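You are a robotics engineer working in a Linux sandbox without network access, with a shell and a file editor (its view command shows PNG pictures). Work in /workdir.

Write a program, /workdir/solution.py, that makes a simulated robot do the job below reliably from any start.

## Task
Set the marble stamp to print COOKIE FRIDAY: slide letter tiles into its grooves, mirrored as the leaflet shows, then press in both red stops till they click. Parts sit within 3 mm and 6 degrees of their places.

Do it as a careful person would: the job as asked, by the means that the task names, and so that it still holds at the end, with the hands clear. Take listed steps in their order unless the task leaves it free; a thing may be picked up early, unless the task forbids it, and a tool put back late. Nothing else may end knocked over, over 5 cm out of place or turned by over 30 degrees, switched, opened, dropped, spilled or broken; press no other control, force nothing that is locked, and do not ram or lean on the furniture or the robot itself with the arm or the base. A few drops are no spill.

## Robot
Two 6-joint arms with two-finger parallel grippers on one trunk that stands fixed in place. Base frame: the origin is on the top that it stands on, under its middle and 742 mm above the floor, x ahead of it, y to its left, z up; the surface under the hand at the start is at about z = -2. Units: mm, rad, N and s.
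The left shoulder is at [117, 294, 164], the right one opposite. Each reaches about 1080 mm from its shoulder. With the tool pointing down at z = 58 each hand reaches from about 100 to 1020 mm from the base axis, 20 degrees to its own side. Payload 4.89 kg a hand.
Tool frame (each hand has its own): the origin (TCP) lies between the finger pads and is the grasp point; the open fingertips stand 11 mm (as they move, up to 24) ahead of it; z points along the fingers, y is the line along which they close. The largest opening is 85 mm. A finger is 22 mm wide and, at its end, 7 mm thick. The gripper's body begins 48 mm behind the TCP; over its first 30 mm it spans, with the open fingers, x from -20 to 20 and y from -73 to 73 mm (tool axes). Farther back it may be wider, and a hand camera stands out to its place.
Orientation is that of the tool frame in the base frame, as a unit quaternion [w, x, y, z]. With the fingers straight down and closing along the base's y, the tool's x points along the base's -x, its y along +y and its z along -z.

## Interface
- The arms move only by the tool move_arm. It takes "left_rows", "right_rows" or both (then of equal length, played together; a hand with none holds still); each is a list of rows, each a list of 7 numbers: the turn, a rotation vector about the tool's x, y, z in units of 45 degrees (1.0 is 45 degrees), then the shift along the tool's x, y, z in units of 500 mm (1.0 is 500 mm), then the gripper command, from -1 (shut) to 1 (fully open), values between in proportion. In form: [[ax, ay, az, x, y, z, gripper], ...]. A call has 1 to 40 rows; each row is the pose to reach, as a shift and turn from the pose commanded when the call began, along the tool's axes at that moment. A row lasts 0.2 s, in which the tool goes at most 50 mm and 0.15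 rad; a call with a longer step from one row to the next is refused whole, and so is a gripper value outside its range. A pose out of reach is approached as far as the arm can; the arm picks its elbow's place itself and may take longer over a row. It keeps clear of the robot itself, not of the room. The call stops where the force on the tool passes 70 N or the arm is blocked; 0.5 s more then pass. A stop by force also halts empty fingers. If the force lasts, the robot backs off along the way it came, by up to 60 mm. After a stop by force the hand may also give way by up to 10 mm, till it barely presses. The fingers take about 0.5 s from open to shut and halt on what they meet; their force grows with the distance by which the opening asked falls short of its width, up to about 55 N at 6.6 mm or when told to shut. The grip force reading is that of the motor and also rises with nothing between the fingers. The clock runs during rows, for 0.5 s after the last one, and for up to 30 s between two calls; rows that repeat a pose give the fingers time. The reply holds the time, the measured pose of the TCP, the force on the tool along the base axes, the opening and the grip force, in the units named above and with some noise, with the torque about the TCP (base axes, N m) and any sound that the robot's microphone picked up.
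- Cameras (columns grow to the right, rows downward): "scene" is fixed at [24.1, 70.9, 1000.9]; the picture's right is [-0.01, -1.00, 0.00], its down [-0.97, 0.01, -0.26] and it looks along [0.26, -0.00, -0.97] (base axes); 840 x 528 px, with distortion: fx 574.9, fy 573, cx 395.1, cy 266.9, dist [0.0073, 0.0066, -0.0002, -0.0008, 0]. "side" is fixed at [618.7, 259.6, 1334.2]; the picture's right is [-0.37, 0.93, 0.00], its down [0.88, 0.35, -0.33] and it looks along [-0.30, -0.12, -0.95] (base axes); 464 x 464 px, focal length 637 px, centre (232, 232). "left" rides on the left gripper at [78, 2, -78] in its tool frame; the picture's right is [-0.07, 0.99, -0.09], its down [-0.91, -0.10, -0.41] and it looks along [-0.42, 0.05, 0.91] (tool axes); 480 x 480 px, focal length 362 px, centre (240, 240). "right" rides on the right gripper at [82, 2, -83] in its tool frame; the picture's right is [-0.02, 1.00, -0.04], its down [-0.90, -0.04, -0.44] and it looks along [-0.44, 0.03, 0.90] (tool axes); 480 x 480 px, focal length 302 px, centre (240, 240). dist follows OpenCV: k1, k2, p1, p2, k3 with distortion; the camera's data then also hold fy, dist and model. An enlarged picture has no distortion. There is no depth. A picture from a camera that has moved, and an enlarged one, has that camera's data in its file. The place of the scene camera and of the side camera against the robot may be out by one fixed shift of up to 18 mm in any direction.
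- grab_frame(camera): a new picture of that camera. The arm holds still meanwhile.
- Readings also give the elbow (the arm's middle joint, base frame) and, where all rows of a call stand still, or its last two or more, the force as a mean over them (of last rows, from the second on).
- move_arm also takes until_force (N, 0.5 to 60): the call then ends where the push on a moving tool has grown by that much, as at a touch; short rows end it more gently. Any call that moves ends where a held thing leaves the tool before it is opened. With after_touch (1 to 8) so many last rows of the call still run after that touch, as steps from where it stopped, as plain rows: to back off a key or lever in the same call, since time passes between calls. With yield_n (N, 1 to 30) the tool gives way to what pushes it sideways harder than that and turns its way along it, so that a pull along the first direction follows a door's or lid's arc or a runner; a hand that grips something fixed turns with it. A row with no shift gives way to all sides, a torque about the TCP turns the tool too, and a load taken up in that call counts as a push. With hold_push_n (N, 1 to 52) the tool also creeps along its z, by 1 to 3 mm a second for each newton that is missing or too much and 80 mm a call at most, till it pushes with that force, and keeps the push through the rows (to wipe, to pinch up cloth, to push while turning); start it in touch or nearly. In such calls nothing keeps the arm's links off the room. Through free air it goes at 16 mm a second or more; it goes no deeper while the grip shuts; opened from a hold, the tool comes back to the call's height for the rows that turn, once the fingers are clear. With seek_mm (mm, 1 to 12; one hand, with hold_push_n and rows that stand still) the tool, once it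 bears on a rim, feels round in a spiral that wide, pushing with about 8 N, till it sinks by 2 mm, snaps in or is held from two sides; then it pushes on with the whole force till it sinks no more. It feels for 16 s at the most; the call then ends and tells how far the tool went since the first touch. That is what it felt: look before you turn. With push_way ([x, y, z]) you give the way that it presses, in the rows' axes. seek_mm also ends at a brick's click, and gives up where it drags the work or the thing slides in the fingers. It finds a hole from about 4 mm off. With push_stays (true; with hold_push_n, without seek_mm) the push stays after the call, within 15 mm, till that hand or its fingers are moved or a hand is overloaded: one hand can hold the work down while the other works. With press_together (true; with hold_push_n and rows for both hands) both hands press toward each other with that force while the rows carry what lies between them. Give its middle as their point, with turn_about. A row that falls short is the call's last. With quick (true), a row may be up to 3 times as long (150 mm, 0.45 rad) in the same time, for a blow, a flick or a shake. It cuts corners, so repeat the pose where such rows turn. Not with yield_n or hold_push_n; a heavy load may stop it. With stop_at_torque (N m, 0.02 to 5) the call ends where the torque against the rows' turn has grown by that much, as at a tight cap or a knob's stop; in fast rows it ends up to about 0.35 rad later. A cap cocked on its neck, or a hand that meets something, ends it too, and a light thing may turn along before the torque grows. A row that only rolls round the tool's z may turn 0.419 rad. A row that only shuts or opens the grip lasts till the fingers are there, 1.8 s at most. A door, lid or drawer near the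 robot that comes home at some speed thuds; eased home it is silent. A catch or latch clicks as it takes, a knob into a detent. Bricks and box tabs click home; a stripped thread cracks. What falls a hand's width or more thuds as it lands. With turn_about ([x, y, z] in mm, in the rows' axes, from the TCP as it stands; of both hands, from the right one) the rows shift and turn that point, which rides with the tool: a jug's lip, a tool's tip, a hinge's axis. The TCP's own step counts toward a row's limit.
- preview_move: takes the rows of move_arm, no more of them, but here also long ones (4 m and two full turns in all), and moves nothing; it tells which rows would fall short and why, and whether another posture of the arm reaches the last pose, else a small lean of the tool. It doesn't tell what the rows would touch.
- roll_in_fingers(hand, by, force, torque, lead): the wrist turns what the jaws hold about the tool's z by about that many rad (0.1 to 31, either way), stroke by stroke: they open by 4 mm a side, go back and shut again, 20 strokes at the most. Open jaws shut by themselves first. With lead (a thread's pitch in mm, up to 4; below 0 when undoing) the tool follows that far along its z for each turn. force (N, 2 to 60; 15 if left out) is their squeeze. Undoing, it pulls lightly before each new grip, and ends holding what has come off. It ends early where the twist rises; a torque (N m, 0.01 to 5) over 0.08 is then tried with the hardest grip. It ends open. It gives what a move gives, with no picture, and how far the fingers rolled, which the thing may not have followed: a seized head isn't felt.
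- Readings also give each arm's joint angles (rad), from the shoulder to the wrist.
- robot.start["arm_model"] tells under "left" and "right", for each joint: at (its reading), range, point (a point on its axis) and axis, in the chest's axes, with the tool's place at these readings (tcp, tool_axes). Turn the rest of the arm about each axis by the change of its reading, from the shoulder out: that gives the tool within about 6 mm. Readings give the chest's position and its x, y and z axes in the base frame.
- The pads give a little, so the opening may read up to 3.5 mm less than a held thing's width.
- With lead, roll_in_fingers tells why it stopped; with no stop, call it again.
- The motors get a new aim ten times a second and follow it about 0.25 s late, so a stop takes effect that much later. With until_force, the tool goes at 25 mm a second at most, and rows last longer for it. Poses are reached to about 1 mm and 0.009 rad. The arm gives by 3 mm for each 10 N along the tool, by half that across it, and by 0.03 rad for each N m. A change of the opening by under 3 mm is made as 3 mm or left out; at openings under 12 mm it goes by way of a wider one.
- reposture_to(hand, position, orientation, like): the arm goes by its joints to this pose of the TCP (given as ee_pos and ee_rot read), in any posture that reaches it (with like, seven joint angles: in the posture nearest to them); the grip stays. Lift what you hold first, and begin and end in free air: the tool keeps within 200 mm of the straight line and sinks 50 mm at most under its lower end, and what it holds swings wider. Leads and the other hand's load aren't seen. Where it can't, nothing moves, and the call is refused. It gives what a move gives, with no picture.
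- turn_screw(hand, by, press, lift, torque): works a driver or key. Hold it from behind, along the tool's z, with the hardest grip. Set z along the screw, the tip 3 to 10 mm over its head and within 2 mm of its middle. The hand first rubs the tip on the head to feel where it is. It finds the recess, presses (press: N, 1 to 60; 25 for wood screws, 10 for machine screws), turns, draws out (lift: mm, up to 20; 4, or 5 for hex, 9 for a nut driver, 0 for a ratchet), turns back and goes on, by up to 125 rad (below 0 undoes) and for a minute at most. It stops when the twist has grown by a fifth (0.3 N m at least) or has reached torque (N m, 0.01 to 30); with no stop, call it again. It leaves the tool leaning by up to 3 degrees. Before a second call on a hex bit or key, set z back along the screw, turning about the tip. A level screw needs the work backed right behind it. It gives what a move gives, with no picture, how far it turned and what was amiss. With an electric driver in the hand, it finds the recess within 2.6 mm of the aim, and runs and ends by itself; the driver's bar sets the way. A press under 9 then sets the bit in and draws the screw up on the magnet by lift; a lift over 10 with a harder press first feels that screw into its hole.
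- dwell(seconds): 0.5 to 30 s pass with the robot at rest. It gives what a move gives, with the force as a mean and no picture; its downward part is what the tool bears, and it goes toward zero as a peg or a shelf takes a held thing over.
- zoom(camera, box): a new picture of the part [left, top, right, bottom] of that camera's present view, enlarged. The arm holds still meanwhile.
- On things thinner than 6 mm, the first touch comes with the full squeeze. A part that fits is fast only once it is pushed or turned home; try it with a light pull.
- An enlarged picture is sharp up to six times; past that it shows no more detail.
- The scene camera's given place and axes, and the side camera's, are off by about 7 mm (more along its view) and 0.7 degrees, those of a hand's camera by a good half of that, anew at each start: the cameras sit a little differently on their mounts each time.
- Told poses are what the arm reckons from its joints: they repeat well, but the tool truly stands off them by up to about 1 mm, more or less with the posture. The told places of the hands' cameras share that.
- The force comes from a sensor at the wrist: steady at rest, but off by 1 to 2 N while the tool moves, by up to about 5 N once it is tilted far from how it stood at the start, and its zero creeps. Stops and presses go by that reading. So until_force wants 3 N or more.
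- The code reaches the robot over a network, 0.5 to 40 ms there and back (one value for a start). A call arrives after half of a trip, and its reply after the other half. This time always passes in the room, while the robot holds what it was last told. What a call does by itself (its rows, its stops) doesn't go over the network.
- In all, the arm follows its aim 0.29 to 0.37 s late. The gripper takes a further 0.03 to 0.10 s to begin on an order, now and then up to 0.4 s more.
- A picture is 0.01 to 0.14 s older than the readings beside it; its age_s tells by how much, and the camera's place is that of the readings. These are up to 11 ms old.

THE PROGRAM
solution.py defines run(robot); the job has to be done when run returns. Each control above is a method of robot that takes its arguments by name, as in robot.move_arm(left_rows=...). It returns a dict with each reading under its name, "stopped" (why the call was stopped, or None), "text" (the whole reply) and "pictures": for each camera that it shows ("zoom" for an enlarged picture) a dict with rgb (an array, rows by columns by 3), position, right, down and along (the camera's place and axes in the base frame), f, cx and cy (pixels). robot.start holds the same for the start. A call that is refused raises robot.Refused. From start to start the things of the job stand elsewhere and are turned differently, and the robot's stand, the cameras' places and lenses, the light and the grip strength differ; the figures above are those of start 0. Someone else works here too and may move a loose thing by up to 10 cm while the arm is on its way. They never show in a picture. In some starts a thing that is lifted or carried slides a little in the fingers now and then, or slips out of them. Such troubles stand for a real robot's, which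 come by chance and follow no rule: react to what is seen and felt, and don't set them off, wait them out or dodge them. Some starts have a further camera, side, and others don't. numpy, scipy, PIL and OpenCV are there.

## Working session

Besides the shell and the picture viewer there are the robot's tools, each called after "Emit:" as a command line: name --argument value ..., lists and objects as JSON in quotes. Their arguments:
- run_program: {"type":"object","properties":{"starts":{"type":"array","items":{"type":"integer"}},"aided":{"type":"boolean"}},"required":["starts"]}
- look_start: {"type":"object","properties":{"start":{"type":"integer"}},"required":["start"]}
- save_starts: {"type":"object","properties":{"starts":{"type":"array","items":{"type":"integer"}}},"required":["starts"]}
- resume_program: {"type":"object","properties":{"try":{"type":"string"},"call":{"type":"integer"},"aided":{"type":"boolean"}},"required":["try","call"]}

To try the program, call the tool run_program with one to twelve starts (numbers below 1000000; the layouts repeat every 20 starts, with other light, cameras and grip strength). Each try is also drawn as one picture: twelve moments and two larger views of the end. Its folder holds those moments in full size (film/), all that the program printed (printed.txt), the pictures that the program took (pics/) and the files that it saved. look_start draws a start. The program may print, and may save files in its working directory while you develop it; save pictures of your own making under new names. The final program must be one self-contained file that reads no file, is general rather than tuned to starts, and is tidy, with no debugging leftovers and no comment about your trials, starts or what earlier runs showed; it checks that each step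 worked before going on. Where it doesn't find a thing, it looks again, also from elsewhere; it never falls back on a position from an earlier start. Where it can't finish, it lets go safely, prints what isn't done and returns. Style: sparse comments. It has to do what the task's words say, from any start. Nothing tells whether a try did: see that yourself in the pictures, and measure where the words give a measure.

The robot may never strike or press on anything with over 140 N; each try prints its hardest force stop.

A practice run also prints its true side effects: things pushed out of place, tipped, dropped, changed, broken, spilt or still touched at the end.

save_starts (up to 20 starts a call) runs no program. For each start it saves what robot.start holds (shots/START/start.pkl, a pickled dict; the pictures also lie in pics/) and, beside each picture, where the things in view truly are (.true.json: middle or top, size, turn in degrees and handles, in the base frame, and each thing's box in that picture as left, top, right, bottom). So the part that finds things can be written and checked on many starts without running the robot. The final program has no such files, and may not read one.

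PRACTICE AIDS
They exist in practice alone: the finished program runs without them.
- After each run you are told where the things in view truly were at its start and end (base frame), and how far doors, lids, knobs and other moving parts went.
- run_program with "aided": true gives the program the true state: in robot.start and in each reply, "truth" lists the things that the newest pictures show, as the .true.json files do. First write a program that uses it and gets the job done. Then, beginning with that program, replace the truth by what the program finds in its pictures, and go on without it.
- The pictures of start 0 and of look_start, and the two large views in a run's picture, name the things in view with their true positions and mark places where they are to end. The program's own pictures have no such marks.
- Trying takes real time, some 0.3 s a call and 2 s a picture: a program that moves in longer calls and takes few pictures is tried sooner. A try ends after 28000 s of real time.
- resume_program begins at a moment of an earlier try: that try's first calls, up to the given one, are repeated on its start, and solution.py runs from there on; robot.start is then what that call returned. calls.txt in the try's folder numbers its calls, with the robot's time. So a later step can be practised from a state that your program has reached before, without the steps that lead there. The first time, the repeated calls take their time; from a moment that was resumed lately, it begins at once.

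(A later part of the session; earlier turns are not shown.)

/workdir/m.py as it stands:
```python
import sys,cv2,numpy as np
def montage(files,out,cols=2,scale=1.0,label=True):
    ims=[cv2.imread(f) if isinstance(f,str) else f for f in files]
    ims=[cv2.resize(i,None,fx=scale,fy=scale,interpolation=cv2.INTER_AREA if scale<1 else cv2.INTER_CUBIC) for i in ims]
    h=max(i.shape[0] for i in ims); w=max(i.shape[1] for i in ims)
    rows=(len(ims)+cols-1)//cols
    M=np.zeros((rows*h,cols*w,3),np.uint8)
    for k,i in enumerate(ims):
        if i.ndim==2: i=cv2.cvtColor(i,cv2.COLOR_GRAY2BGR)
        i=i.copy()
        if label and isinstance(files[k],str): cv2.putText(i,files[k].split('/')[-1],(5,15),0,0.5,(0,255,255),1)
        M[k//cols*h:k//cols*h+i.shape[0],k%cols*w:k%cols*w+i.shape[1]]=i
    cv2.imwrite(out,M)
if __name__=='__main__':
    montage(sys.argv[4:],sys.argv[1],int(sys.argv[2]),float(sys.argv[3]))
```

```bash
cd /workdir && cat src/b_hand.py src/c_scene.py
```

```text
# ---------------------------------------------------------------- hands

def camera_pose(picture):
    pose = shift(*picture['position'])
    pose[:3, :3] = np.column_stack([picture['right'], picture['down'], picture['along']])
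    return pose


def finger_bodies(width):
    """Convex covers of the gripper, in the tool frame."""
    inner = width / 2 - 0.5
    slices = [[(12, inner, inner + 9, FINGERTIP + 0.5), (12, inner, inner + 17, 17),
               (12, inner, inner + 17, -16)],
              [(15, inner, inner + 27, -2), (21, inner - 4, 76, -48)],
              [(22, 0, 76, -46), (40, 0, 76, -75)]]
    return [[(a * x, side * y, z) for x, near, far, z in body for a in (-1, 1) for y in (near, far)]
            for body in slices for side in (-1, 1)]


class Hand:
    # The line of sight used for looking at things: clear of the fingers, in the tool frame.
    SIGHT = unit(np.array([-0.23, 0.0, 1.0]))
    PLUMB = 0.23

    def __init__(self, robot, name, readings):
        self.robot, self.name, self.readings = robot, name, readings
        self.side = 1 if name == 'left' else -1
        self.aim, self.samples, self.clicks = self.pose, 3, 0
        self.opening, self.still, self.folded = min(self.width, 85.0), True, False
        self.mount = inv(self.pose) @ camera_pose(readings['pictures'][name])
        self.camera_error = np.zeros(6)
        arm = readings['arm_model'][name]
        self.base = np.add(readings['chest position'], arm['point'][0])[:2]
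        outward = np.subtract(arm['point'][-1], arm['point'][0])
        self.crank = moved(turn(z=-arm['at'][0] * arm['axis'][0][2]), outward)[1]

    @property
    def pose(self):
        pose = shift(*self.readings[f'{self.name}_ee_pos'])
        pose[:3, :3] = Rotation.from_quat(np.roll(self.readings[f'{self.name}_ee_rot'], -1)).as_matrix()
        return pose

    @property
    def width(self):
        return self.readings[f'{self.name}_width']

    @property
    def holding(self):
        return self.opening < 10 and self.width > 12

    def span(self, point):
        return norm(point[:2] - self.base)

    def bearing(self, point):
        return np.arctan2(*(point[:2] - self.base)[::-1])

    def azimuth(self, pose):
        wrist = moved(pose, WRIST)
        return self.bearing(wrist) - np.arcsin(np.clip(self.crank / self.span(wrist), -1, 1))

    def coordinates(self, pose):
        """Place, lean and heading; the heading is counted so that the wrist does not wind up."""
        lean, azimuth = lean_of(pose, (0, 0, -1)), self.azimuth(pose)
        yaw = heading(turn(*-lean) @ pose @ DOWN)
        return np.r_[place_of(pose), lean[:2], azimuth + wrap(yaw - azimuth)]

    def path(self, goals, step, turn_step):
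        poses, start = [], self.coordinates(self.aim)
        for goal in goals:
            way = self.coordinates(goal) - start
            count = int(max(norm(way[:3]) / step, (norm(way[3:5]) + abs(way[5])) / turn_step)) + 1
            for at in start + np.arange(1, count + 1)[:, None] / count * way:
                poses.append(shift(*at[:3]) @ turn(*at[3:5]) @ turn(z=at[5]) @ DOWN)
            start = start + way
        return poses

    def rows(self, poses):
        rows, last = [], np.zeros(3)
        for pose in poses:
            offset, angle = np.split(change_of(inv(self.aim) @ pose), 2)
            last = min((angle + k * 2 * np.pi * unit(angle) for k in (0, -1)), key=lambda a: norm(a - last))
            rows.append(np.r_[last * 4 / np.pi, offset / 500, self.opening / 42.5 - 1].tolist())
        return {f'{self.name}_rows': rows}

    def reaches(self, *goals):
        try:
            reply = self.robot.preview_move(**self.rows(self.path(goals, 200, 0.7)))
        except self.robot.Refused:
            return False
        return f'{self.name} hand would fall short' not in reply

    def move(self, *goals, width=None, step=45.0, rest=0, **options):
        """Goes through the goals, perhaps against something; gives the last reply."""
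        if width is not None:
            self.opening = float(np.clip(width, 0, 85))
        poses = self.path(goals or [self.aim], step, 0.145)
        poses += poses[-1:] * rest
        self.still = rest >= 2
        while poses:
            turns = [norm(change_of(inv(self.aim) @ pose)[3:]) for pose in poses[:40]]
            count = next((k for k, angle in enumerate(turns) if angle > 2.9), len(turns))
            reply = self.robot.move_arm(**self.rows(poses[:count]), **options)
            self.readings.update(reply)
            self.clicks += any(word in str(reply.get('heard')) for word in ('snap', 'click'))
            self.aim, poses = poses[count - 1], poses[count:]
            if reply['stopped']:
                self.aim, self.samples = self.pose, 1
                break
        return reply

    def go(self, *goals, **options):
        """Goes through free air."""
        reply = self.move(*goals, **options)
        miss = change_of(inv(self.aim) @ self.pose)
        if reply['stopped'] or norm(miss[:3]) > 8 or norm(miss[3:]) > 0.06:
            self.aim, self.samples = self.pose, 1
            raise Trouble(f'the {self.name} hand did not get there ({reply["stopped"]})')
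        # After a stop, the commanded pose is only known as the mean of the readings since.
        self.samples = min(self.samples + 1, 12)
        self.aim = self.aim @ nudge(miss / self.samples)

    def feel(self, *goals, **options):
        """Goes through the goals and gives the force on the tool at rest."""
        reply = self.move(*goals, rest=3, **options)
        if reply['stopped']:
            raise Trouble(f'the {self.name} hand was stopped ({reply["stopped"]})')
        return np.array(reply[f'{self.name}_contact_force'])

    def close(self):
        self.move(width=8, rest=1)
        if not self.holding:
            raise Trouble(f'the {self.name} hand closed on nothing')

    def release(self):
        self.move(width=self.width + 7, rest=1)

    def raised(self, z):
        """The pose with the fingers straight down, over the present one and at least this high."""
        return shift(*self.aim[:2, 3], max(self.aim[2, 3], z)) @ turn(z=self.coordinates(self.aim)[5]) @ DOWN

    def park(self):
        rest = shift(*self.base) @ shift(385, self.crank, 470) @ DOWN
        if norm(place_of(rest) - place_of(self.aim)) > 5:
            self.go(self.raised(340), rest)
        self.folded = False

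    def fold(self):
        """Turns the shoulder away, so that the other hand can work right by this arm's foot."""
        if not self.folded:
            self.park()
            self.folded = True
            self.go(shift(*self.base) @ turn(z=-1.2 * self.side) @ shift(150, self.crank, 650) @ DOWN)

    def facing(self, point, yaw, pitch, distance):
        """The tool pose from which the camera sees the point."""
        offset = place_of(self.mount) + distance * self.SIGHT
        return shift(*point) @ turn(z=yaw) @ DOWN @ turn(y=pitch) @ shift(*-offset)

    def look(self, point, half):
        """An enlarged picture of what lies within half of the point."""
        if not self.still:
            self.readings.update(self.robot.dwell(seconds=0.5))
            self.still = True
        lens = self.robot.start['pictures'][self.name]
        wide = View(lens['rgb'], self.pose @ self.mount @ nudge(self.camera_error), lens['f'],
                    (lens['cx'], lens['cy']))
        size = np.array(wide.blind.shape[::-1])
        radius = int(np.clip(half * wide.pixels_per_mm(point), size.min() / 12, size.min() / 2))
        u, v = np.clip(wide.project(point), radius, size - radius).astype(int).tolist()
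        reply = self.robot.zoom(camera=self.name, box=[u - radius, v - radius, u + radius, v + radius])
        picture = reply['pictures']['zoom']
        view = View(picture['rgb'], camera_pose(picture) @ nudge(self.camera_error), picture['f'],
                    (picture['cx'] - 0.5, picture['cy'] - 0.5))
        return view.without([moved(self.pose, body) for body in finger_bodies(self.width)])



# ---------------------------------------------------------------- the scene

@dataclass(eq=False)
class Part:
    shape: Shape
    pose: np.ndarray
    askew: bool = False

    @property
    def middle(self):
        return moved(self.pose, MIDDLE)


def lying_at(shape, tumble, place, scale):
    yaws = np.arange(0, 360 / shape.symmetry if is_upright(tumble) else 360, 15)
    return [(shape, shift(*place) @ turn(z=yaw) @ tumble @ grow(scale) @ shift(*-MIDDLE))
            for yaw in np.radians(yaws)]


def identify(views, options):
    """The likeliest of the options, placed by all the views, and its score."""
    score, shape, pose = spot(views[0], options, 7, 1.5)
    if score < 0.55:
        return 0.0, None
    scores, shapes, poses = zip(*[examine(view, shape, pose, 12) for view in views])
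    best = np.argmax(scores)
    middles = [moved(pose, MIDDLE) for pose in poses]
    middle = crossing([(view.eye, middle) for view, middle in zip(views, middles)])
    return np.mean(scores), Part(shapes[best], shift(*(middle - middles[best])) @ poses[best])


def underside(shape, pose):
    return moved(pose, shape.points)[:, 2].min()


class Scene:
    """What is known of the stamp and the loose parts, and the ways of finding it out."""

    def __init__(self, hands):
        self.hands = hands
        self.stamp, self.measured = None, False
        self.boards, self.loose, self.seated = [], [], []

    @property
    def scale(self):
        return scale_of(self.stamp)

    @property
    def table(self):
        return moved(self.stamp, (0, 0, -STAMP_HEIGHT))[2]

    @property
    def board_top(self):
        return self.table + BOARD_HEIGHT * self.scale

    def over_stamp(self, point):
        return (abs(moved(inv(self.stamp), point)[:2]) < (STAMP_X + 5, STAMP_Y + 5)).all()

    def covers(self, stamp):
        return [slot.shape.bulk(stamp @ slot.pose) for slot in self.seated]

    def obstacles(self, part):
        """Points on the things that the gripper has to miss while it handles the part."""
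        top = list(product(np.linspace(-STAMP_X, STAMP_X, 27), np.linspace(-STAMP_Y, STAMP_Y, 16), [0]))
        trunk = [(x, y, z) for x, y in circle(75, 40) for z in (20, 60, 100)]
        return np.vstack([moved(self.stamp, top), trunk, *[rim_of(board, 6) for board in self.boards],
                          *[moved(other.pose, other.shape.skin) for other in self.loose if other is not part],
                          *[moved(self.stamp @ slot.pose, slot.shape.skin) for slot in self.seated]])

    def make_way(self, hand, fold=False):
        other = next(other for other in self.hands if other is not hand)
        if not other.folded:
            other.park()
        if hand.folded or fold and not other.folded and other.span(place_of(hand.aim)) < 520:
            hand.park()
        if fold:
            other.fold()

    def from_above(self, point, half, distance, sidesteps=(0,), far_hand_first=False):
        """Pictures straight down on the point, and the hand that took them."""
        for hand in sorted(self.hands, key=lambda h: h.span(point), reverse=far_hand_first):
            over = hand.facing(point, hand.bearing(point), Hand.PLUMB, distance)
            goals = [over @ shift(y=sidestep) for sidestep in sidesteps]
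            self.make_way(hand)
            clear = hand.raised(min(over[2, 3], 320))
            if hand.reaches(clear, *goals):
                hand.go(clear, goals[0], width=85, rest=2)
                views = [hand.look(point, half)]
                for goal in goals[1:]:
                    hand.go(goal, rest=2)
                    views.append(hand.look(point, half))
                return views, hand
        return [], None

    def find_stamp(self):
        places = [(x, y, STAMP_HEIGHT - 4) for x, y in ((310, 20), (310, 190), (310, -150), (460, 20))]
        if self.measured:
            places = [place_of(self.stamp)] + [(x, y, self.stamp[2, 3]) for x, y, _ in places]
        spread = (9, 9, 0, 0, 0, 0.1, 0 if self.measured else 0.05)
        for middle in np.array(places):
            views, hand = self.from_above(middle, 250, 520)
            if views and self.measured and self.track_stamp(hand.look(place_of(self.stamp), 110)):
                return
            for guess in STAMP.guesses(views[0], middle, 250) if views else ():
                view = hand.look(place_of(guess), 110)
                sizes = [self.scale / scale_of(guess)] if self.measured else [0.97, 1.03]
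                starts = [guess @ turn(z=flip) @ grow(size) for flip in (0, np.pi) for size in sizes]
                fits = [fit(view.without(self.covers(start)), STAMP, start, spread, (3, 2, 1.5, 1), 10)
                        for start in starts]
                pose, support = max(fits, key=lambda item: item[1])
                if support > 0.55:
                    self.stamp = pose
                    return
        raise Trouble('the stamp was not found')

    def track_stamp(self, view, *parts):
        view = view.without(self.covers(self.stamp) + [part.shape.bulk(part.pose) for part in parts])
        pose, support = fit(view, STAMP, self.stamp, (3, 3, 0, 0, 0, 0.02, 0), (1.5, 1, 0.7), 8)
        if support > 0.5:
            self.stamp = pose
        return support > 0.5

    def calibrate(self):
        """Looks at the stamp from two sides and touches it, for its size and the cameras' errors."""
        self.measured = False
        self.find_stamp()
        sightings = []
        for hand in sorted(self.hands, key=lambda h: norm(h.aim[:2, 3] - self.stamp[:2, 3])):
            self.make_way(hand)
            azimuth = hand.azimuth(rigid(self.stamp) @ DOWN)
            one, other = np.clip(np.array([-1, 1]) * hand.side * np.pi / 2, azimuth - 2.8, azimuth + 2.8)
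            for yaw, distance, sidestep in ((one, 340, 80), (one, 340, -80), (one, 190, 0),
                                            (other, 340, 0), (other, 190, 0)):
                goal = hand.facing(place_of(self.stamp), yaw, 0, distance) @ shift(y=sidestep)
                if not hand.reaches(goal):
                    continue
                hand.go(goal, width=85, rest=2)
                view = hand.look(place_of(self.stamp), 105)
                pose, _ = fit(view, STAMP, self.stamp, (9, 9, 0, 0, 0, 0.1, 0.05), (3, 2, 1.5), 18)
                pose, support = fit(view, STAMP, pose, (3, 3, 3, 0.02, 0.02, 0.02, 0), (1.2, 0.8))
                if support < 0.5:
                    continue
                told = view.pose @ inv(nudge(hand.camera_error))
                sightings.append((self.hands.index(hand), told, Match(view, STAMP, pose, 0.8)))
                self.reconcile(sightings)
                if distance < 200 and not self.measured:
                    self.touch_stamp(hand)
                    self.reconcile(sightings)
            if sum(self.hands[k] is hand for k, _, _ in sightings) < 4:
                raise Trouble('the stamp was not seen well enough')

    def touch_stamp(self, hand):
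        over = placed(hand.aim, moved(self.stamp, (20, 0, 0)) + (0, 0, FINGERTIP + 22))
        hand.go(over, width=0, rest=2)
        if not hand.move(shift(z=-40) @ over, step=2, until_force=4)['stopped']:
            raise Trouble('the stamp was not felt')
        hand.feel(shift(z=-1) @ hand.aim)
        self.stamp, self.measured = at_height(self.stamp, hand.pose[2, 3] - FINGERTIP), True
        hand.go(shift(z=60) @ over)

    def reconcile(self, sightings):
        start = self.stamp

        def errors(values):
            cameras, wobbles = values[7:19].reshape(2, 6), values[19:].reshape(-1, 6)
            return [match.errors(match.view.pose @ inv(told @ nudge(cameras[k] + wobble)) @ varied(start, values))
                    for (k, told, match), wobble in zip(sightings, wobbles)]

        spread = np.r_[20, 20, 0 if self.measured else 6, 0, 0, 0.2, 0.1,
                       np.tile(np.repeat([4, 0.007], 3), 2),
                       np.tile(np.repeat([0.3, 0.001], 3), len(sightings))]
        values = np.zeros(len(spread))
        values[7:19] = np.concatenate([hand.camera_error for hand in self.hands])
        for softness in (10, 1, 0.3, 0.2):
            values = solve(lambda v: np.concatenate(errors(v)), values, spread, softness)
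        values[19:] = 0
        D('recon', S(varied(start, values)), (values[7:19].reshape(2, 6) * [1, 1, 1, 1e3, 1e3, 1e3]).round(1).tolist(), 'worst %.2f' % max(np.percentile(abs(misses), 90) for misses in errors(values)))
        if max(np.percentile(abs(misses), 90) for misses in errors(values)) > 2.5:
            raise Trouble('the views of the stamp disagree')
        self.stamp = varied(start, values)
        for hand, error in zip(self.hands, values[7:19].reshape(2, 6)):
            hand.camera_error = error

    def find_boards(self):
        for side in (-1, 1):
            middle = np.array([self.stamp[0, 3] - 40, self.stamp[1, 3] + 250 * side, self.board_top])
            for view in self.from_above(middle, 270, 520)[0]:
                for board in brown_squares(view, middle):
                    if all(norm(board.mean(0) - other.mean(0)) > 100 for other in self.boards):
                        self.boards.append(board)
                        self.survey(board.mean(0), 120)

    def survey(self, place, half, missing=None):
        """Notes the parts near the place; gives what may be the missing one lying askew, with scores."""
        middle = np.array([*place[:2], self.board_top + MIDDLE[2]])
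        views, _ = self.from_above(middle, half + 15, 420, (-55, 55))
        return self.note(views, middle, half, missing) if views else []

    def note(self, views, middle, half, missing):
        self.loose = [part for part in self.loose if norm((part.middle - middle)[:2]) > half - 15]
        doubts = []
        for shapes in (list(TILES.values()), [STOP]):
            for place in blobs(views[0].without(self.covers(self.stamp)), shapes[0].tone, middle, half):
                kinds = [sum((lying_at(shape, turn(), place, self.scale) for shape in shapes), [])]
                if missing in shapes:
                    kinds += [lying_at(missing, tumble, place, self.scale) for tumble in missing.tumbles]
                score, part = max((identify(views, options) for options in kinds), key=lambda item: item[0])
                D('note', place.round(), '%.2f' % score, *((part.shape.name, part.middle.round(1), np.degrees(np.arccos(np.clip(unit(part.pose[2, :3])[2], -1, 1))).round(), self.may_lie_at(part.middle)) if part else ()))
                if score < 0.4 or not self.may_lie_at(part.middle):
                    continue
                if score > 0.65:
                    self.loose = [p for p in self.loose if norm(p.middle - part.middle) > 12] + [self.levelled(part)]
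                elif missing in shapes:
                    doubts.append((score, Part(missing, part.pose, askew=True)))
        return doubts

    def may_lie_at(self, point):
        ceiling = self.stamp[2, 3] + 32 if self.over_stamp(point) else self.board_top + 25
        return (self.table + 3 < point[2] < ceiling
                and all(norm(moved(self.stamp, slot.middle) - point) > 12 for slot in self.seated))

    def levelled(self, part):
        """Sets the part down on the surface that it most nearly rests on."""
        levels = [self.table, self.board_top]
        if self.over_stamp(part.middle):
            levels += [self.stamp[2, 3], self.stamp[2, 3] - GROOVE_DEPTH * self.scale]
        foot = part.pose[2, 3] if is_upright(part.pose) else underside(part.shape, part.pose)
        drop = min((level - foot for level in levels), key=abs)
        return Part(part.shape, shift(z=drop if abs(drop) < 8 else 0) @ part.pose)

    def confirm(self, hand, part):
        """Looks closely at a part under the hand and corrects its pose."""
        score, shape, pose = examine(hand.look(part.middle, 26), part.shape, part.pose, 7, 0.7)
        if score < 0.55 or shape is not part.shape:
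            raise Trouble(f'the {part.shape.name} is not where it was')
        twins = [pose @ turn(z=2 * np.pi * k / shape.symmetry) for k in range(shape.symmetry)]
        pose = min(twins, key=lambda twin: angle_between(twin, part.pose))
        if angle_between(pose, part.pose) > 0.4:
            raise Trouble(f'the {part.shape.name} is turned another way')
        part.pose = pose

    def search(self, shape, places):
        """Surveys the places, the boards and then the whole top, till one more such part is known."""
        known = [part.middle for part in self.loose if part.shape is shape]
        all_over = [place_of(self.stamp) + (x, y, 0) for y in (0, -190, 190, -380, 380) for x in (-140, 30)]
        for stage in ([*places, *[board.mean(0) for board in self.boards]], all_over):
            doubts = []
            for place in stage:
                doubts += self.survey(place, 130, shape)
                for part in self.loose:
                    if part.shape is shape and all(norm(part.middle - other) > 12 for other in known):
                        return part
            for _, part in sorted(doubts, key=lambda item: -item[0]):
                if all(norm(part.middle - other.middle) > 12 for other in self.loose):
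                    self.loose.append(part)
                    return part
        raise Trouble(f'no {shape.name} was found')

    def find(self, shape):
        known = [part for part in self.loose if part.shape is shape] or [self.search(shape, [])]
        return min(known, key=lambda part: norm(part.middle - place_of(self.stamp)))

    def find_again(self, part, place):
        """Looks for a part that may have come to lie near the place."""
        self.loose = [other for other in self.loose if other is not part]
        found = self.search(part.shape, [place])
        unmoved = norm(found.middle - part.middle) < 8
        if found.shape is STOP and is_upright(found.pose) and not unmoved:
            # Away from its hole, a stop that looks upright stands on its head.
            found.pose = found.pose @ shift(z=STOP_HEIGHT) @ turn(y=np.pi)
        return found, unmoved
```

```bash
cd /workdir && cat src/d_job.py
```

```text
# ---------------------------------------------------------------- planning

GRIP_LAG = 4.0
TIPPING = np.pi / 6


@dataclass
class Plan:
    """A way to take a part: its pose, the tool's pose in that frame, and where the tool goes next."""
    pose: np.ndarray
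    grip: np.ndarray
    onward: list
    cost: float = 0.0

    @property
    def tool(self):
        return self.pose @ self.grip


def clearance(tool, opening, points):
    """How near the gripper and its camera come to any of the points."""
    x, y, z = moved(inv(tool), points).T
    boxes = [(0, 11, opening / 2 + 7.5, FINGERTIP), (0, 7.5, opening / 2 + 15, 17),
             (0, 15, opening / 2 + 27, -2), (0, 21, 60, -30), (0, 38, 60, -75), (80, 25, 20, -72)]
    return min(np.max([abs(x - middle) - wide, abs(y) - deep, z - front], 0).min()
               for middle, wide, deep, front in boxes)


def width_in(grip, shape):
    x, y, z = moved(inv(grip), shape.skin).T
    return 2 * abs(y[(abs(x) < 12.5) & (z < FINGERTIP + 1.5)]).max()


def flip_of(grip):
    return 0.0 if grip[1, 1] > 0 else np.pi


def stances(part):
    """The part's frames in which y is level, each with how far it is tipped about y."""
    for quarter in range(4):
        twist = turn(z=quarter * np.pi / 2)
        x, y, z = unit((part.pose @ twist)[2, :3])
        if abs(y) < 0.3:
            yield twist, np.arctan2(x, z) % (2 * np.pi)


class Planner:
    def __init__(self, scene):
        self.scene = scene
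        self.blocked = []

    def grip(self, lag, flip, lean=0.0, stance=np.eye(4), deeper=0.0):
        """The tool's pose in a part's frame; leaning fingers take it higher up, to spare their corners."""
        hold = shift(lag, 0, FINGERTIP - 1.5 + 8 * abs(lean) - deeper) @ turn(z=flip) @ DOWN
        return shift(*MIDDLE) @ stance @ grow(1 / self.scene.scale) @ turn(y=lean) @ hold

    def lifted(self, tool):
        return at_height(tool, max(self.scene.stamp[2, 3] + 31 + FINGERTIP, tool[2, 3] + 20))

    def route(self, start, slot, grip):
        """From a pick round the front of the stamp to where the groove's mouth is in view, and home."""
        stamp, y = self.scene.stamp, slot.pose[1, 3]
        lookout = stamp @ shift(HOLE_X + 5 if flip_of(grip) else ENTRY_X, y, 12) @ grip
        if self.scene.over_stamp(place_of(start)):
            first, second = place_of(start), place_of(lookout)
        elif moved(inv(stamp), place_of(start))[0] < STAMP_X:
            first, second = moved(stamp, [(-70, -70, 0), (70, -70, 0)])
        else:
            second = moved(stamp, (STAMP_X + 15, y, 0))
            first = (place_of(start) + second) / 2
        z = self.lifted(start)[2, 3]
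        way = [start, placed(start, first), placed(lookout, second), lookout]
        return [at_height(pose, z) for pose in way] + [lookout, stamp @ slot.pose @ grip]

    def seatings(self, part, slot, hand):
        shape = part.shape
        if part.askew:
            return
        if shape is STOP and not is_upright(part.pose):
            for twist, tilt in stances(part):
                pose, grip = part.pose @ twist, self.grip(2, np.pi, TIPPING)
                if tilt < 2 and self.has_room(hand, pose @ grip, part):
                    yield Plan(pose, grip, self.route(pose @ grip, slot, grip))
            return
        lags, leans = ([GRIP_LAG], [0, 0.25]) if shape is STOP else ([2, -2, 5, -5], [0, 0.25, -0.25])
        for k, flip, lag, lean in product(range(shape.symmetry), (0, np.pi), lags, leans):
            pose, grip = part.pose @ turn(z=2 * np.pi * k / shape.symmetry), self.grip(lag, flip, lean)
            cost = 40 * abs(lean) + 0.05 * abs(lag - 1) + (5 * (flip == 0) if shape is STOP else 0.2 * (flip != 0))
            if is_upright(pose):
                yield Plan(pose, grip, self.route(pose @ grip, slot, grip), cost)

    def pushes(self, part, slot, hand):
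        """Ways to take a tile that is already under the lips of its groove."""
        for k, flip in product(range(part.shape.symmetry), (0, np.pi)):
            pose, home = part.pose @ turn(z=2 * np.pi * k / part.shape.symmetry), self.scene.stamp @ slot.pose
            x, y, z = moved(inv(home), place_of(pose))
            if -5 < x < ENTRY_X - 7 - slot.pose[0, 3] and abs(y) < 4 and abs(z) < 8 and angle_between(pose, home) < 0.2:
                grip = self.grip(GRIP_LAG, flip)
                yield Plan(at_height(pose, home[2, 3]), grip, [home @ grip])

    def has_room(self, hand, tool, part):
        """Whether the tool may lean this far: only away from its arm, on the near side of the stamp."""
        place, back = place_of(tool), -tool[:3, 2]
        return (abs(wrap(np.arctan2(back[1], back[0]) - hand.bearing(place))) < 0.7
                and place[0] < 290 and abs(place[1] - self.scene.stamp[1, 3]) < 170
                and clearance(tool, 28, self.scene.obstacles(part)) > 3)

    def set_on_table(self, shape, pose):
        return shift(z=self.scene.table + 0.5 - underside(shape, pose)) @ pose

    def tippings(self, part, slot, hand):
        """Ways to give a lying part a quarter turn toward upright."""
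        for twist, tilt in stances(part):
            grip = self.grip(2, np.pi, TIPPING, twist @ turn(y=tilt - np.pi / 2))
            tool = part.pose @ grip
            if (not part.askew and 1 < tilt < 3.5 and width_in(grip, part.shape) < 21
                    and self.has_room(hand, tool, part)):
                tipped = part.pose @ about(MIDDLE, twist @ turn(y=np.pi / 2) @ inv(twist))
                end = self.set_on_table(part.shape, tipped) @ grip
                yield Plan(part.pose, grip, [shift(z=25) @ tool, shift(z=25) @ end, end])

    def clearing(self, part, hand):
        """A free place on the table, its x showing the way that a tool can lean there."""
        points, y = self.scene.obstacles(part), self.scene.stamp[1, 3]
        leans = [turn(y=lean) @ shift(z=FINGERTIP) @ DOWN for lean in (np.pi / 2 - TIPPING, -TIPPING)]

        def room(option):
            place, swing = option
            frame = shift(*place) @ turn(z=hand.bearing(place) + swing)
            gaps = [clearance(frame @ lean, 28, points) for lean in leans]
            return (min(norm((points - place)[:, :2], axis=1).min() / 2 - 15, *gaps, 18)
                    - 5 * abs(swing) - hand.span(place) / 100)

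        places = np.array(list(product(range(120, 250, 20), y + np.arange(-120, 121, 20), [self.scene.table + 9])))
        place, swing = max(product(places, (0, 0.35, -0.35)), key=room)
        return shift(*place) @ turn(z=hand.bearing(place) + swing)

    def removals(self, part, slot, hand):
        """Ways to take a part, however it lies, to the clearing."""
        clearing, upright = self.clearing(part, hand), is_upright(part.pose)
        for (twist, tilt), flip, lag, lean in product(stances(part), (0, np.pi), (0, 6, -6), (0, 0.3, TIPPING)):
            stance = twist @ turn(y=tilt)
            grip = self.grip(lag, flip, lean, stance, 0 if upright and not part.askew else 3)
            yaw = heading(clearing) - heading(part.pose @ stance) + (np.pi if 0.5 < tilt < 3.5 else 0)
            pose = shift(*(place_of(clearing) - part.middle)) @ about(part.middle, turn(z=yaw)) @ part.pose
            end = self.set_on_table(part.shape, pose) @ grip
            high = self.lifted(part.pose @ grip)
            yield Plan(part.pose, grip, [high, at_height(end, high[2, 3]), end],
                       20 * lean + 0.1 * abs(lag) + 0.3 * width_in(grip, part.shape))

    def approach(self, hand, tool):
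        z, hover = np.clip(hand.aim[2, 3], self.scene.table + 185, 320), tool @ shift(z=-28)
        return [hand.raised(z), at_height(hover, z), hover]

    def ranked(self, part, hand, plans, least_gap):
        scene, rated = self.scene, []
        points = scene.obstacles(part)
        open_ground = [board.mean(0) for board in scene.boards] + [place_of(scene.stamp)]
        for plan in plans:
            tool, end = plan.tool, plan.onward[-1]
            yaws = [hand.coordinates(pose)[5] for pose in (tool, end)]
            gap = clearance(tool, width_in(plan.grip, part.shape) + 6, points)
            if (max(abs(yaws[0] - hand.azimuth(tool)), abs(yaws[1] - hand.azimuth(end))) > 2.97
                    or not 222 < hand.span(moved(tool, WRIST)) < 900 or gap < least_gap):
                continue
            overhang = min(norm((place_of(tool @ hand.mount) - place)[:2]) for place in open_ground)
            failures = sum(norm(place_of(tool) - place_of(old)) < 4 and abs(tool[:3, 1] @ old[:3, 1]) > 0.9
                           for old in self.blocked)
            rated.append((plan.cost + 3 * max(0, 2 - gap) + max(0, overhang - 90) / 15
                          + 0.3 * abs(yaws[0] - yaws[1]) + 8 * failures, plan))
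        return [plan for _, plan in sorted(rated, key=lambda item: item[0])]

    def choose(self, ways, part, slot, least_gap=-1.5):
        """The hand and the best of the ways that it can follow, if any."""
        near, far = sorted(self.scene.hands, key=lambda hand: hand.span(part.middle))
        options = [(hand, self.ranked(part, hand, ways(part, slot, hand), least_gap)) for hand in (near, far)]
        for leaning, (hand, plans) in product((False, True), options):
            plans = [plan for plan in plans if (plan.tool[2, 2] > -0.98) == leaning]
            if plans:
                self.scene.make_way(hand, fold=leaning or hand is far)
            for plan in plans[:12]:
                if hand.reaches(*self.approach(hand, plan.tool), plan.tool, *plan.onward):
                    D('plan', ways.__name__, hand.name, 'cost %.1f' % plan.cost, place_of(plan.grip).round(1), flip_of(plan.grip) > 0, 'lean %.2f' % np.arccos(min(1, -plan.tool[2, 2])))
                    return hand, plan
        return None


# ---------------------------------------------------------------- the job

class Job:
    def __init__(self, robot):
        readings = dict(robot.start)
        self.mishaps = (Trouble, robot.Refused)
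        self.hands = [Hand(robot, name, readings) for name in ('left', 'right')]
        self.scene = Scene(self.hands)
        self.planner = Planner(self.scene)
        self.hand, self.grip, self.taken_at = self.hands[0], None, None
        self.slots = [Part(TILES[letter], shift(GROOVE_END + (k + 0.5) * PITCH, y, -GROOVE_DEPTH))
                      for word, y in zip(WORDS, (GROOVE_Y, -GROOVE_Y)) for k, letter in enumerate(word[::-1])]
        self.slots += [Part(STOP, shift(HOLE_X, y, -GROOVE_DEPTH)) for y in (GROOVE_Y, -GROOVE_Y)]

    def work(self):
        self.prepare()
        self.scene.find_boards()
        D('parts', ''.join(sorted(p.shape.name[-1] for p in self.scene.loose)))
        for slot in self.slots:
            self.fill(slot)
        self.inspect()

    def prepare(self):
        for _ in range(4):
            try:
                for hand in self.hands:
                    hand.go(hand.raised(340))
                return self.scene.calibrate()
            except self.mishaps:
                continue
        raise Trouble('the stamp could not be measured')

    def fill(self, slot):
        scene = self.scene
        for _ in range(12):
            D('=== fill', slot.shape.name)
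            part = scene.find(slot.shape)
            try:
                if self.advance(part, slot):
                    scene.loose.remove(part)
                    scene.seated.append(slot)
                    return
            except self.mishaps:
                self.recover(part)
        raise Trouble(f'the {slot.shape.name} would not go in')

    def advance(self, part, slot):
        """Takes the part a step nearer to its slot; tells whether it sits there now."""
        planner = self.planner
        if slot.shape is not STOP and self.take(part, planner.choose(planner.pushes, part, slot, -4)):
            return self.slide(part, slot)
        plan = self.take(part, planner.choose(planner.seatings, part, slot))
        if plan:
            self.carry(part, plan)
            self.lower(part, slot)
            if slot.shape is STOP:
                return self.press(part, slot)
            self.grip = planner.grip(GRIP_LAG, flip_of(self.grip))
            self.hand.move(part.pose @ self.grip)
            self.hand.close()
            return self.slide(part, slot)
        plan = self.take(part, planner.choose(planner.tippings, part, slot)
                         or planner.choose(planner.removals, part, slot, -8))
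        if not plan:
            raise Trouble(f'the {part.shape.name} is out of reach')
        self.set_down(*plan.onward)
        self.scene.find_again(part, place_of(plan.onward[-1]))
        return False

    def take(self, part, choice):
        if not choice:
            return None
        hand, plan = choice
        self.hand, self.grip, part.pose = hand, plan.grip, plan.pose
        hand.go(*self.planner.approach(hand, plan.tool), rest=2,
                width=width_in(plan.grip, part.shape) + (14 if part.askew else 6))
        if not part.askew:
            self.scene.confirm(hand, part)
        tool = part.pose @ plan.grip
        if hand.move(tool @ shift(z=-20), tool, step=5, until_force=6)['stopped']:
            if norm(place_of(hand.pose) - place_of(tool)) > 3:
                self.planner.blocked.append(tool)
                raise Trouble(f'the fingers do not get round the {part.shape.name}')
            hand.move(hand.aim @ shift(z=-0.5))
        hand.close()
        return plan

    def set_down(self, *way):
        hand, self.taken_at = self.hand, None
        hand.go(*way[:-1], shift(z=10) @ way[-1], step=25)
        hand.move(way[-1], step=2.5, until_force=4)
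        hand.release()
        hand.go(hand.aim @ shift(z=-40))

    def carry(self, part, plan):
        """Takes the part over the stamp and sees there how it sits in the fingers."""
        hand, self.taken_at = self.hand, self.hand.aim
        hand.go(self.planner.lifted(hand.aim), *plan.onward[1:-1], step=25, rest=2)
        expected = hand.pose @ inv(self.grip)
        view = hand.look(moved(expected, MIDDLE), 26).crop(moved(expected, MIDDLE), 26, 10)
        pose, support = fit(view, part.shape, expected, (0.5, 0.5, 0.3, 0.004, 0.004, 0.01 * (part.shape is not STOP), 0), slack=2.5)
        if support < 0.75 or norm(place_of(pose) - place_of(expected)) > 1.2:
            fits = [fit(view, part.shape, expected @ about(MIDDLE, turn(y=pitch)), (2, 0.5, 2, 0.004, 0.1, 0, 0),
                        (1.5, 1.2, 1, 0.6), 7) for pitch in (0, 0.2, -0.2)]
            pose, support = max(fits, key=lambda item: item[1])
        if support < 0.5 or not hand.holding or angle_between(pose, expected) > 0.3:
            raise Trouble(f'the {part.shape.name} has slipped')
        self.grip = inv(pose) @ hand.pose
        if not self.scene.track_stamp(hand.look(moved(self.scene.stamp, (45, 0, 0)), 62), Part(part.shape, pose)):
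            raise Trouble('the stamp has moved')

    def lower(self, part, slot):
        """Feels a tile into the mouth of its groove, or a stop into its hole, and lets go."""
        hand, target = self.hand, self.scene.stamp @ slot.pose
        if slot.shape is STOP:
            offsets, trial, last = [(0, 0), *circle(1.2, 6), *circle(2.2, 8)], 2.0, 1.3
        else:
            target = target @ shift(ENTRY_X - slot.pose[0, 3])
            offsets, trial, last = [(0, 0), (0, 0.5), (0, -0.5), (2, 0), (2, 1), (2, -1), (2, 1.6), (2, -1.6)], 3.5, 0.3
        for offset in offsets:
            pose = target @ shift(*offset)
            above = [pose @ shift(z=z) @ self.grip for z in ((8,) if slot.shape is STOP else (12, 8))]
            free = hand.feel(*above, step=8)
            if (hand.feel(pose @ shift(z=trial) @ self.grip, step=2.5) - free)[2] < 3.2:
                break
        else:
            raise Trouble(f'the {part.shape.name} does not go in')
        if not hand.holding:
            raise Trouble(f'the {part.shape.name} has slipped')
        hand.move(pose @ shift(z=last) @ self.grip)
        part.pose, self.taken_at = pose, None
        hand.release()

    def slide(self, part, slot):
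        hand, scene, y = self.hand, self.scene, slot.pose[1, 3]
        x, _, floor = moved(inv(scene.stamp), place_of(hand.pose @ inv(self.grip)))
        before, home = scene.stamp, slot.pose[0, 3] - 0.6

        def at(along):
            return scene.stamp @ shift(max(along, home), y, floor - 0.5) @ self.grip

        hand.feel(at(x - 3), at(x - 18), step=4)
        part.pose = hand.pose @ inv(self.grip)
        if (not scene.track_stamp(hand.look(moved(scene.stamp, (x - 33, 0, 0)), 70), part)
                or norm(place_of(scene.stamp) - place_of(before)) > 3.5):
            raise Trouble(f'the {part.shape.name} sticks')
        hand.feel(at(home), step=9)
        hand.release()
        hand.go(shift(z=60) @ hand.aim, rest=2)
        return self.check(part, slot, 1.8)

    def press(self, part, slot):
        hand, clicks = self.hand, self.hand.clicks
        top = rigid(part.pose @ shift(z=STOP_HEIGHT)) @ shift(GRIP_LAG, 0, FINGERTIP) @ turn(z=flip_of(self.grip)) @ DOWN
        hand.go(hand.aim @ shift(z=-20), shift(z=9) @ top)
        free = hand.feel(width=0)
        for depth in range(2, 24, 2):
            if (hand.feel(shift(z=-depth) @ top, step=3) - free)[2] > 50 or hand.clicks > clicks:
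                break
        hand.go(shift(z=10) @ top, step=10)
        hand.go(shift(z=50) @ top, width=25, rest=2)
        if hand.clicks == clicks:
            raise Trouble('the stop did not click')
        return self.check(part, slot, 3)

    def misfit(self, view, slot):
        """How far the part is seen from its slot, and its pose."""
        home = self.scene.stamp @ slot.pose
        score, shape, pose = examine(view, slot.shape, home, 5)
        fits = score > 0.5 and shape is slot.shape and (shape is STOP or angle_between(pose, home) < 0.1)
        D('seat', slot.shape.name, shape.name[-1], '%.2f' % score, change_of(inv(home) @ pose)[[0, 1, 5]].round(2))
        return norm(place_of(pose) - place_of(home)) if fits else np.inf, pose

    def check(self, part, slot, tolerance):
        scene = self.scene
        part.pose = scene.stamp @ slot.pose
        view = self.hand.look(moved(scene.stamp, (slot.pose[0, 3], 0, 0)), 75)
        if scene.track_stamp(view, part) and self.misfit(view, slot)[0] < tolerance:
            return True
        for view in scene.from_above(place_of(scene.stamp), 100, 280)[0]:
            if scene.track_stamp(view, part):
                miss, pose = self.misfit(view, slot)
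                if miss < np.inf:
                    part.pose = pose
                    return miss < tolerance
        raise Trouble(f'the {slot.shape.name} is not in its place')

    def inspect(self):
        scene, unsure = self.scene, self.slots
        for far_hand_first in (False, True):
            for view in scene.from_above(place_of(scene.stamp), 100, 280, (0,), far_hand_first)[0]:
                if scene.track_stamp(view):
                    unsure = [slot for slot in unsure if self.misfit(view, slot)[0] > 3]
            if not unsure:
                return
        scene.seated = [slot for slot in self.slots if slot not in unsure]

    def let_go(self):
        """Puts back what the hand carries and draws clear; tells whether it carried something."""
        hand, start = self.hand, self.taken_at
        hand.move(rest=2)
        if hand.holding and start is not None:
            self.set_down(self.planner.lifted(hand.aim), self.planner.lifted(start), start)
            return True
        self.taken_at = None
        if hand.holding:
            hand.release()
        hand.go(hand.aim @ shift(z=-40))
        return False

    def recover(self, part):
        place = moved(self.hand.pose, (0, 0, FINGERTIP))
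        put_back = self.let_go()
        self.scene.find_stamp()
        if not put_back:
            found, unmoved = self.scene.find_again(part, place)
            found.askew = found.askew or unmoved

    def withdraw(self):
        steps = [self.let_go] if self.hand.holding else []
        for step in steps + [hand.park for hand in sorted(self.hands, key=lambda hand: hand.aim[2, 3])]:
            try:
                step()
            except self.mishaps as trouble:
                print('While drawing back:', trouble)


def run(robot):
    job = Job(robot)
    try:
        job.work()
    except job.mishaps as trouble:
        print('Stopped:', trouble)
    job.withdraw()
    missing = [slot.shape.name for slot in job.slots if slot not in job.scene.seated]
    print('Not done: ' + ', '.join(missing) if missing else 'Done: all tiles are set and both stops have clicked.')
```

```bash
cd /workdir && cat src/y_log.py src/z_sab.py dev/ed.py dev/lg.py; ls dev runs runs/016* 
```

```text
def S(p): return '%s yaw %.2f s %.4f lean %s' % (place_of(p).round(2), np.degrees(heading(p)), scale_of(p), np.degrees(lean_of(p))[:2].round(1))
import pickle, traceback, sys
_LOG = []; _TXT = []; _CALLS = [0]; _TRUTH = {}
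def D(*a): _TXT.append('[%d] ' % _CALLS[0] + ' '.join(str(x) for x in a))
def _who(k=2):
    f = sys._getframe(k); o = []
    while f and len(o) < 2:
        if f.f_code.co_name not in ('<listcomp>', 'examine', 'reaches', '_move', '_go', 'move', 'go', 'feel', '<lambda>', '<genexpr>'): o.append(f.f_code.co_name)
        f = f.f_back
    return '<'.join(o)
_look0, _fit0, _move0, _reach0, _run0 = Hand.look, fit, Hand.move, Hand.reaches, run
def _look(self, point, half):
    v = _look0(self, point, half); _CALLS[0] += 1
    _LOG.append(dict(kind='view', rgb=v.rgb.astype(np.uint8), id=id(v.rgb), keep=None, pose=v.pose, f=v.focal, c=v.centre, tool=self.pose, width=self.width, hand=self.name, fix=self.camera_error.copy(), point=np.array(point), half=half, who=_who(), fits=[], call=_CALLS[0], truth=_TRUTH.get(_CALLS[0])))
    return v
def fit(v, shape, pose, *a, **k):
    r = _fit0(v, shape, pose, *a, **k)
    i = next(i for i in range(len(_LOG) - 1, -1, -1) if _LOG[i]['pose'] is v.pose)
    _LOG[i]['fits'].append(dict(name=getattr(shape, 'name', 'stamp'), start=pose, pose=r[0], support=r[1], args=(a, k), blind=np.packbits(v.blind), who=_who()))
    d = change_of(inv(rigid(pose)) @ rigid(r[0]))
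    if 'identify' not in _who(): D('fit', i, _who(), getattr(shape, 'name', 'stamp'), 'sup %.2f' % r[1], 'd', d[:3].round(2), np.degrees(d[3:]).round(1), '->', place_of(r[0]).round(1), '%.1f' % np.degrees(heading(r[0])))
    return r
_exam0 = examine
def examine(*a, **k):
    r = _exam0(*a, **k)
    if 'identify' not in _who(): D('exam', _who(), r[1].name, '%.2f' % r[0], S(r[2]))
    return r
np.set_printoptions(suppress=True, linewidth=200)
def _move(self, *g, **k):
    goal = g[-1] if g else self.aim
    r = _move0(self, *g, **k); d = change_of(inv(rigid(goal)) @ self.pose)
    D('mv', self.name[0], _who(), 't', r['clock'], place_of(goal).round(1), 'e', d[:3].round(2), (d[3:] * 1000).round(0), 'F', r[self.name + '_contact_force'], 'M', r[self.name + '_moment'], 'w', self.width, r['stopped'] or '', r.get('heard', ''))
    return r
class _Robot:
    def __init__(s, r): s.r, s.start, s.Refused = r, r.start, r.Refused
    def __getattr__(s, n):
        def f(**k):
            if n != 'zoom': _CALLS[0] += 1
            try: r = getattr(s.r, n)(**k)
            except s.Refused as e: D('REFUSED', n, e); raise
            if n == 'zoom': _TRUTH[_CALLS[0] + 1] = r.get('truth')
            if n == 'preview_move' and any('short' in x for x in r): D('short', _who(), r['text'][:300].replace('\n', ' '))
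            return r
        return f
Hand.look, Hand.move = _look, _move
def _init(self, *a): Exception.__init__(self, *a); D('TROUBLE', _who(), *a)
Trouble.__init__ = _init
def run(robot):
    try: _run0(_Robot(robot))
    except Exception: print(traceback.format_exc()[-700:])
    pickle.dump(_LOG, open('log.pkl', 'wb')); open('trace.txt', 'w').write('\n'.join(_TXT) + '\n')
    print('\n'.join([t[:130] for t in _TXT if 'TROUBLE' in t or 'REFUSED' in t][:6]))

# dev only: throws some parts down on purpose, to practise the recovery
_carry0, _fill0 = Job.carry, Job.fill
_SAB = {}
def _carry(self, part, plan):
    todo = _SAB.pop('now', None)
    if todo is None: return _carry0(self, part, plan)
    h, sc = self.hand, self.scene
    where, rot, height = todo
    if where == 'table': p = place_of(self.planner.clearing(part, h)) + (10, 0, -9)
    elif where == 'board': p = np.r_[part.middle[:2], sc.board_top]
    else: p = moved(sc.stamp, where)
    T = about(moved(h.aim, (0, 0, 22)), turn(*(h.aim[:3, :3] @ rot))) @ h.aim
    T = shift(*(p + (0, 0, height + 12) - moved(T, (0, 0, 22)))) @ T
    sc.make_way(h, True)
    h.go(at_height(h.aim, 125), at_height(T, 125), T, rest=1)
    h.move(width=45, rest=2)
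    h.go(shift(z=20) @ h.aim)
    raise Trouble('sabotage %s' % (todo,))
def _fill(self, slot):
    k = self.slots.index(slot)
    if k in SKIP: return
    if k in SABOTAGE: _SAB['now'] = SABOTAGE[k]
    return _fill0(self, slot)
Job.carry, Job.fill = _carry, _fill
def sub(f,a,b):
    f='/workdir/src/'+f; t=open(f).read(); assert t.count(a)==1,(f,a,t.count(a)); open(f,'w').write(t.replace(a,b))
import sys,pickle,glob,time; sys.path[:0]=['.','src']
import numpy as np
np.set_printoptions(suppress=True,linewidth=200)
exec(''.join(open(f).read() for f in sorted(glob.glob('src/[a-m]_*.py'))))
from m import montage
def S(p): return '%s yaw %.2f s %.4f lean %s'%(place_of(p).round(2),np.degrees(heading(p)),scale_of(p),np.degrees(lean_of(p))[:2].round(1))
def rundir(n): return glob.glob('runs/%03d_start%s'%(int(str(n).split('/')[0]),(str(n).split('/')+['*'])[1]))[0]
def load(n): return pickle.load(open(rundir(n)+'/log.pkl','rb'))
def V(e): return View(e['rgb'],e['pose'],e['f'],e['c']).without([moved(e['tool'],b) for b in finger_bodies(e['width'])])
def SH(n): return STAMP if n=='stamp' else STOP if 'stop' in n else TILES[n[-1]]
def over(v,items,txt=''):
    im=np.clip(v.rgb,0,255).astype(np.uint8)[:,:,::-1].copy()
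    cs,_=cv2.findContours(v.blind,1,1); cv2.drawContours(im,cs,-1,(255,0,255),1)
    for sh,pose in items:
        d=sh.edges(v,pose); q=v.project(moved(pose,d[:,:3]))
        for q in q[v.shows(q)]: cv2.circle(im,tuple(int(a) for a in np.round(q*16)),10,(0,0,255) if sh is not STOP else (0,255,0),-1,cv2.LINE_AA,4)
    cv2.putText(im,txt,(3,16),0,.6,(0,255,255),2); return im
if __name__=='__main__':
    L=load(sys.argv[1]); ims=[]
    idx=eval('np.r_[%s]'%sys.argv[2]) if sys.argv[2][0] in '-0123456789' else [i for i,e in enumerate(L) if sys.argv[2] in e['who']]
    for i in idx:
        if i>=len(L): break
        e=L[i]; F=e['fits']; v=V(e)
        st=[f for f in F if f['name']=='stamp']; F=[f for f in F if f['name']!='stamp']+([max(st,key=lambda f:f['support'])] if st else [])
        if F and F[-1]['blind'].size*8==v.blind.size: v.blind=np.unpackbits(F[-1]['blind']).reshape(v.blind.shape)
        ims.append(over(v,[(SH(f['name']),f['pose']) for f in F],'%d %s %s'%(i%len(L),e['who'][:12],' '.join('%s %.2f'%(f['name'][-1],f['support']) for f in F[-2:]))))
    montage(ims,'v/a.png',int(sys.argv[3]) if len(sys.argv)>3 else 4,float(sys.argv[4]) if len(sys.argv)>4 else .7)
dev:
base0.py
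ed.py
fitdim.py
letters.py
lg.py
old_c_job.py
r2.py
rect.py
t1.py
t2.py
t3.py
t4.py
t5.py
truths.py

runs:
002_start9
003_start0
004_start0
006_start0
007_start0
008_start0
009_start0
010_start13
010_start16
010_start3
010_start6
010_start7
010_start8
011_start0
012_start0
013_start3
014_start0
014_start13
014_start3
014_start8
015_start9
016_start14
016_start9

runs/016_start14:
calls.txt
film
film.png
log.pkl
pics
printed.txt
solution.py
trace.txt

runs/016_start9:
calls.txt
film
film.png
log.pkl
pics
printed.txt
solution.py
trace.txt
```

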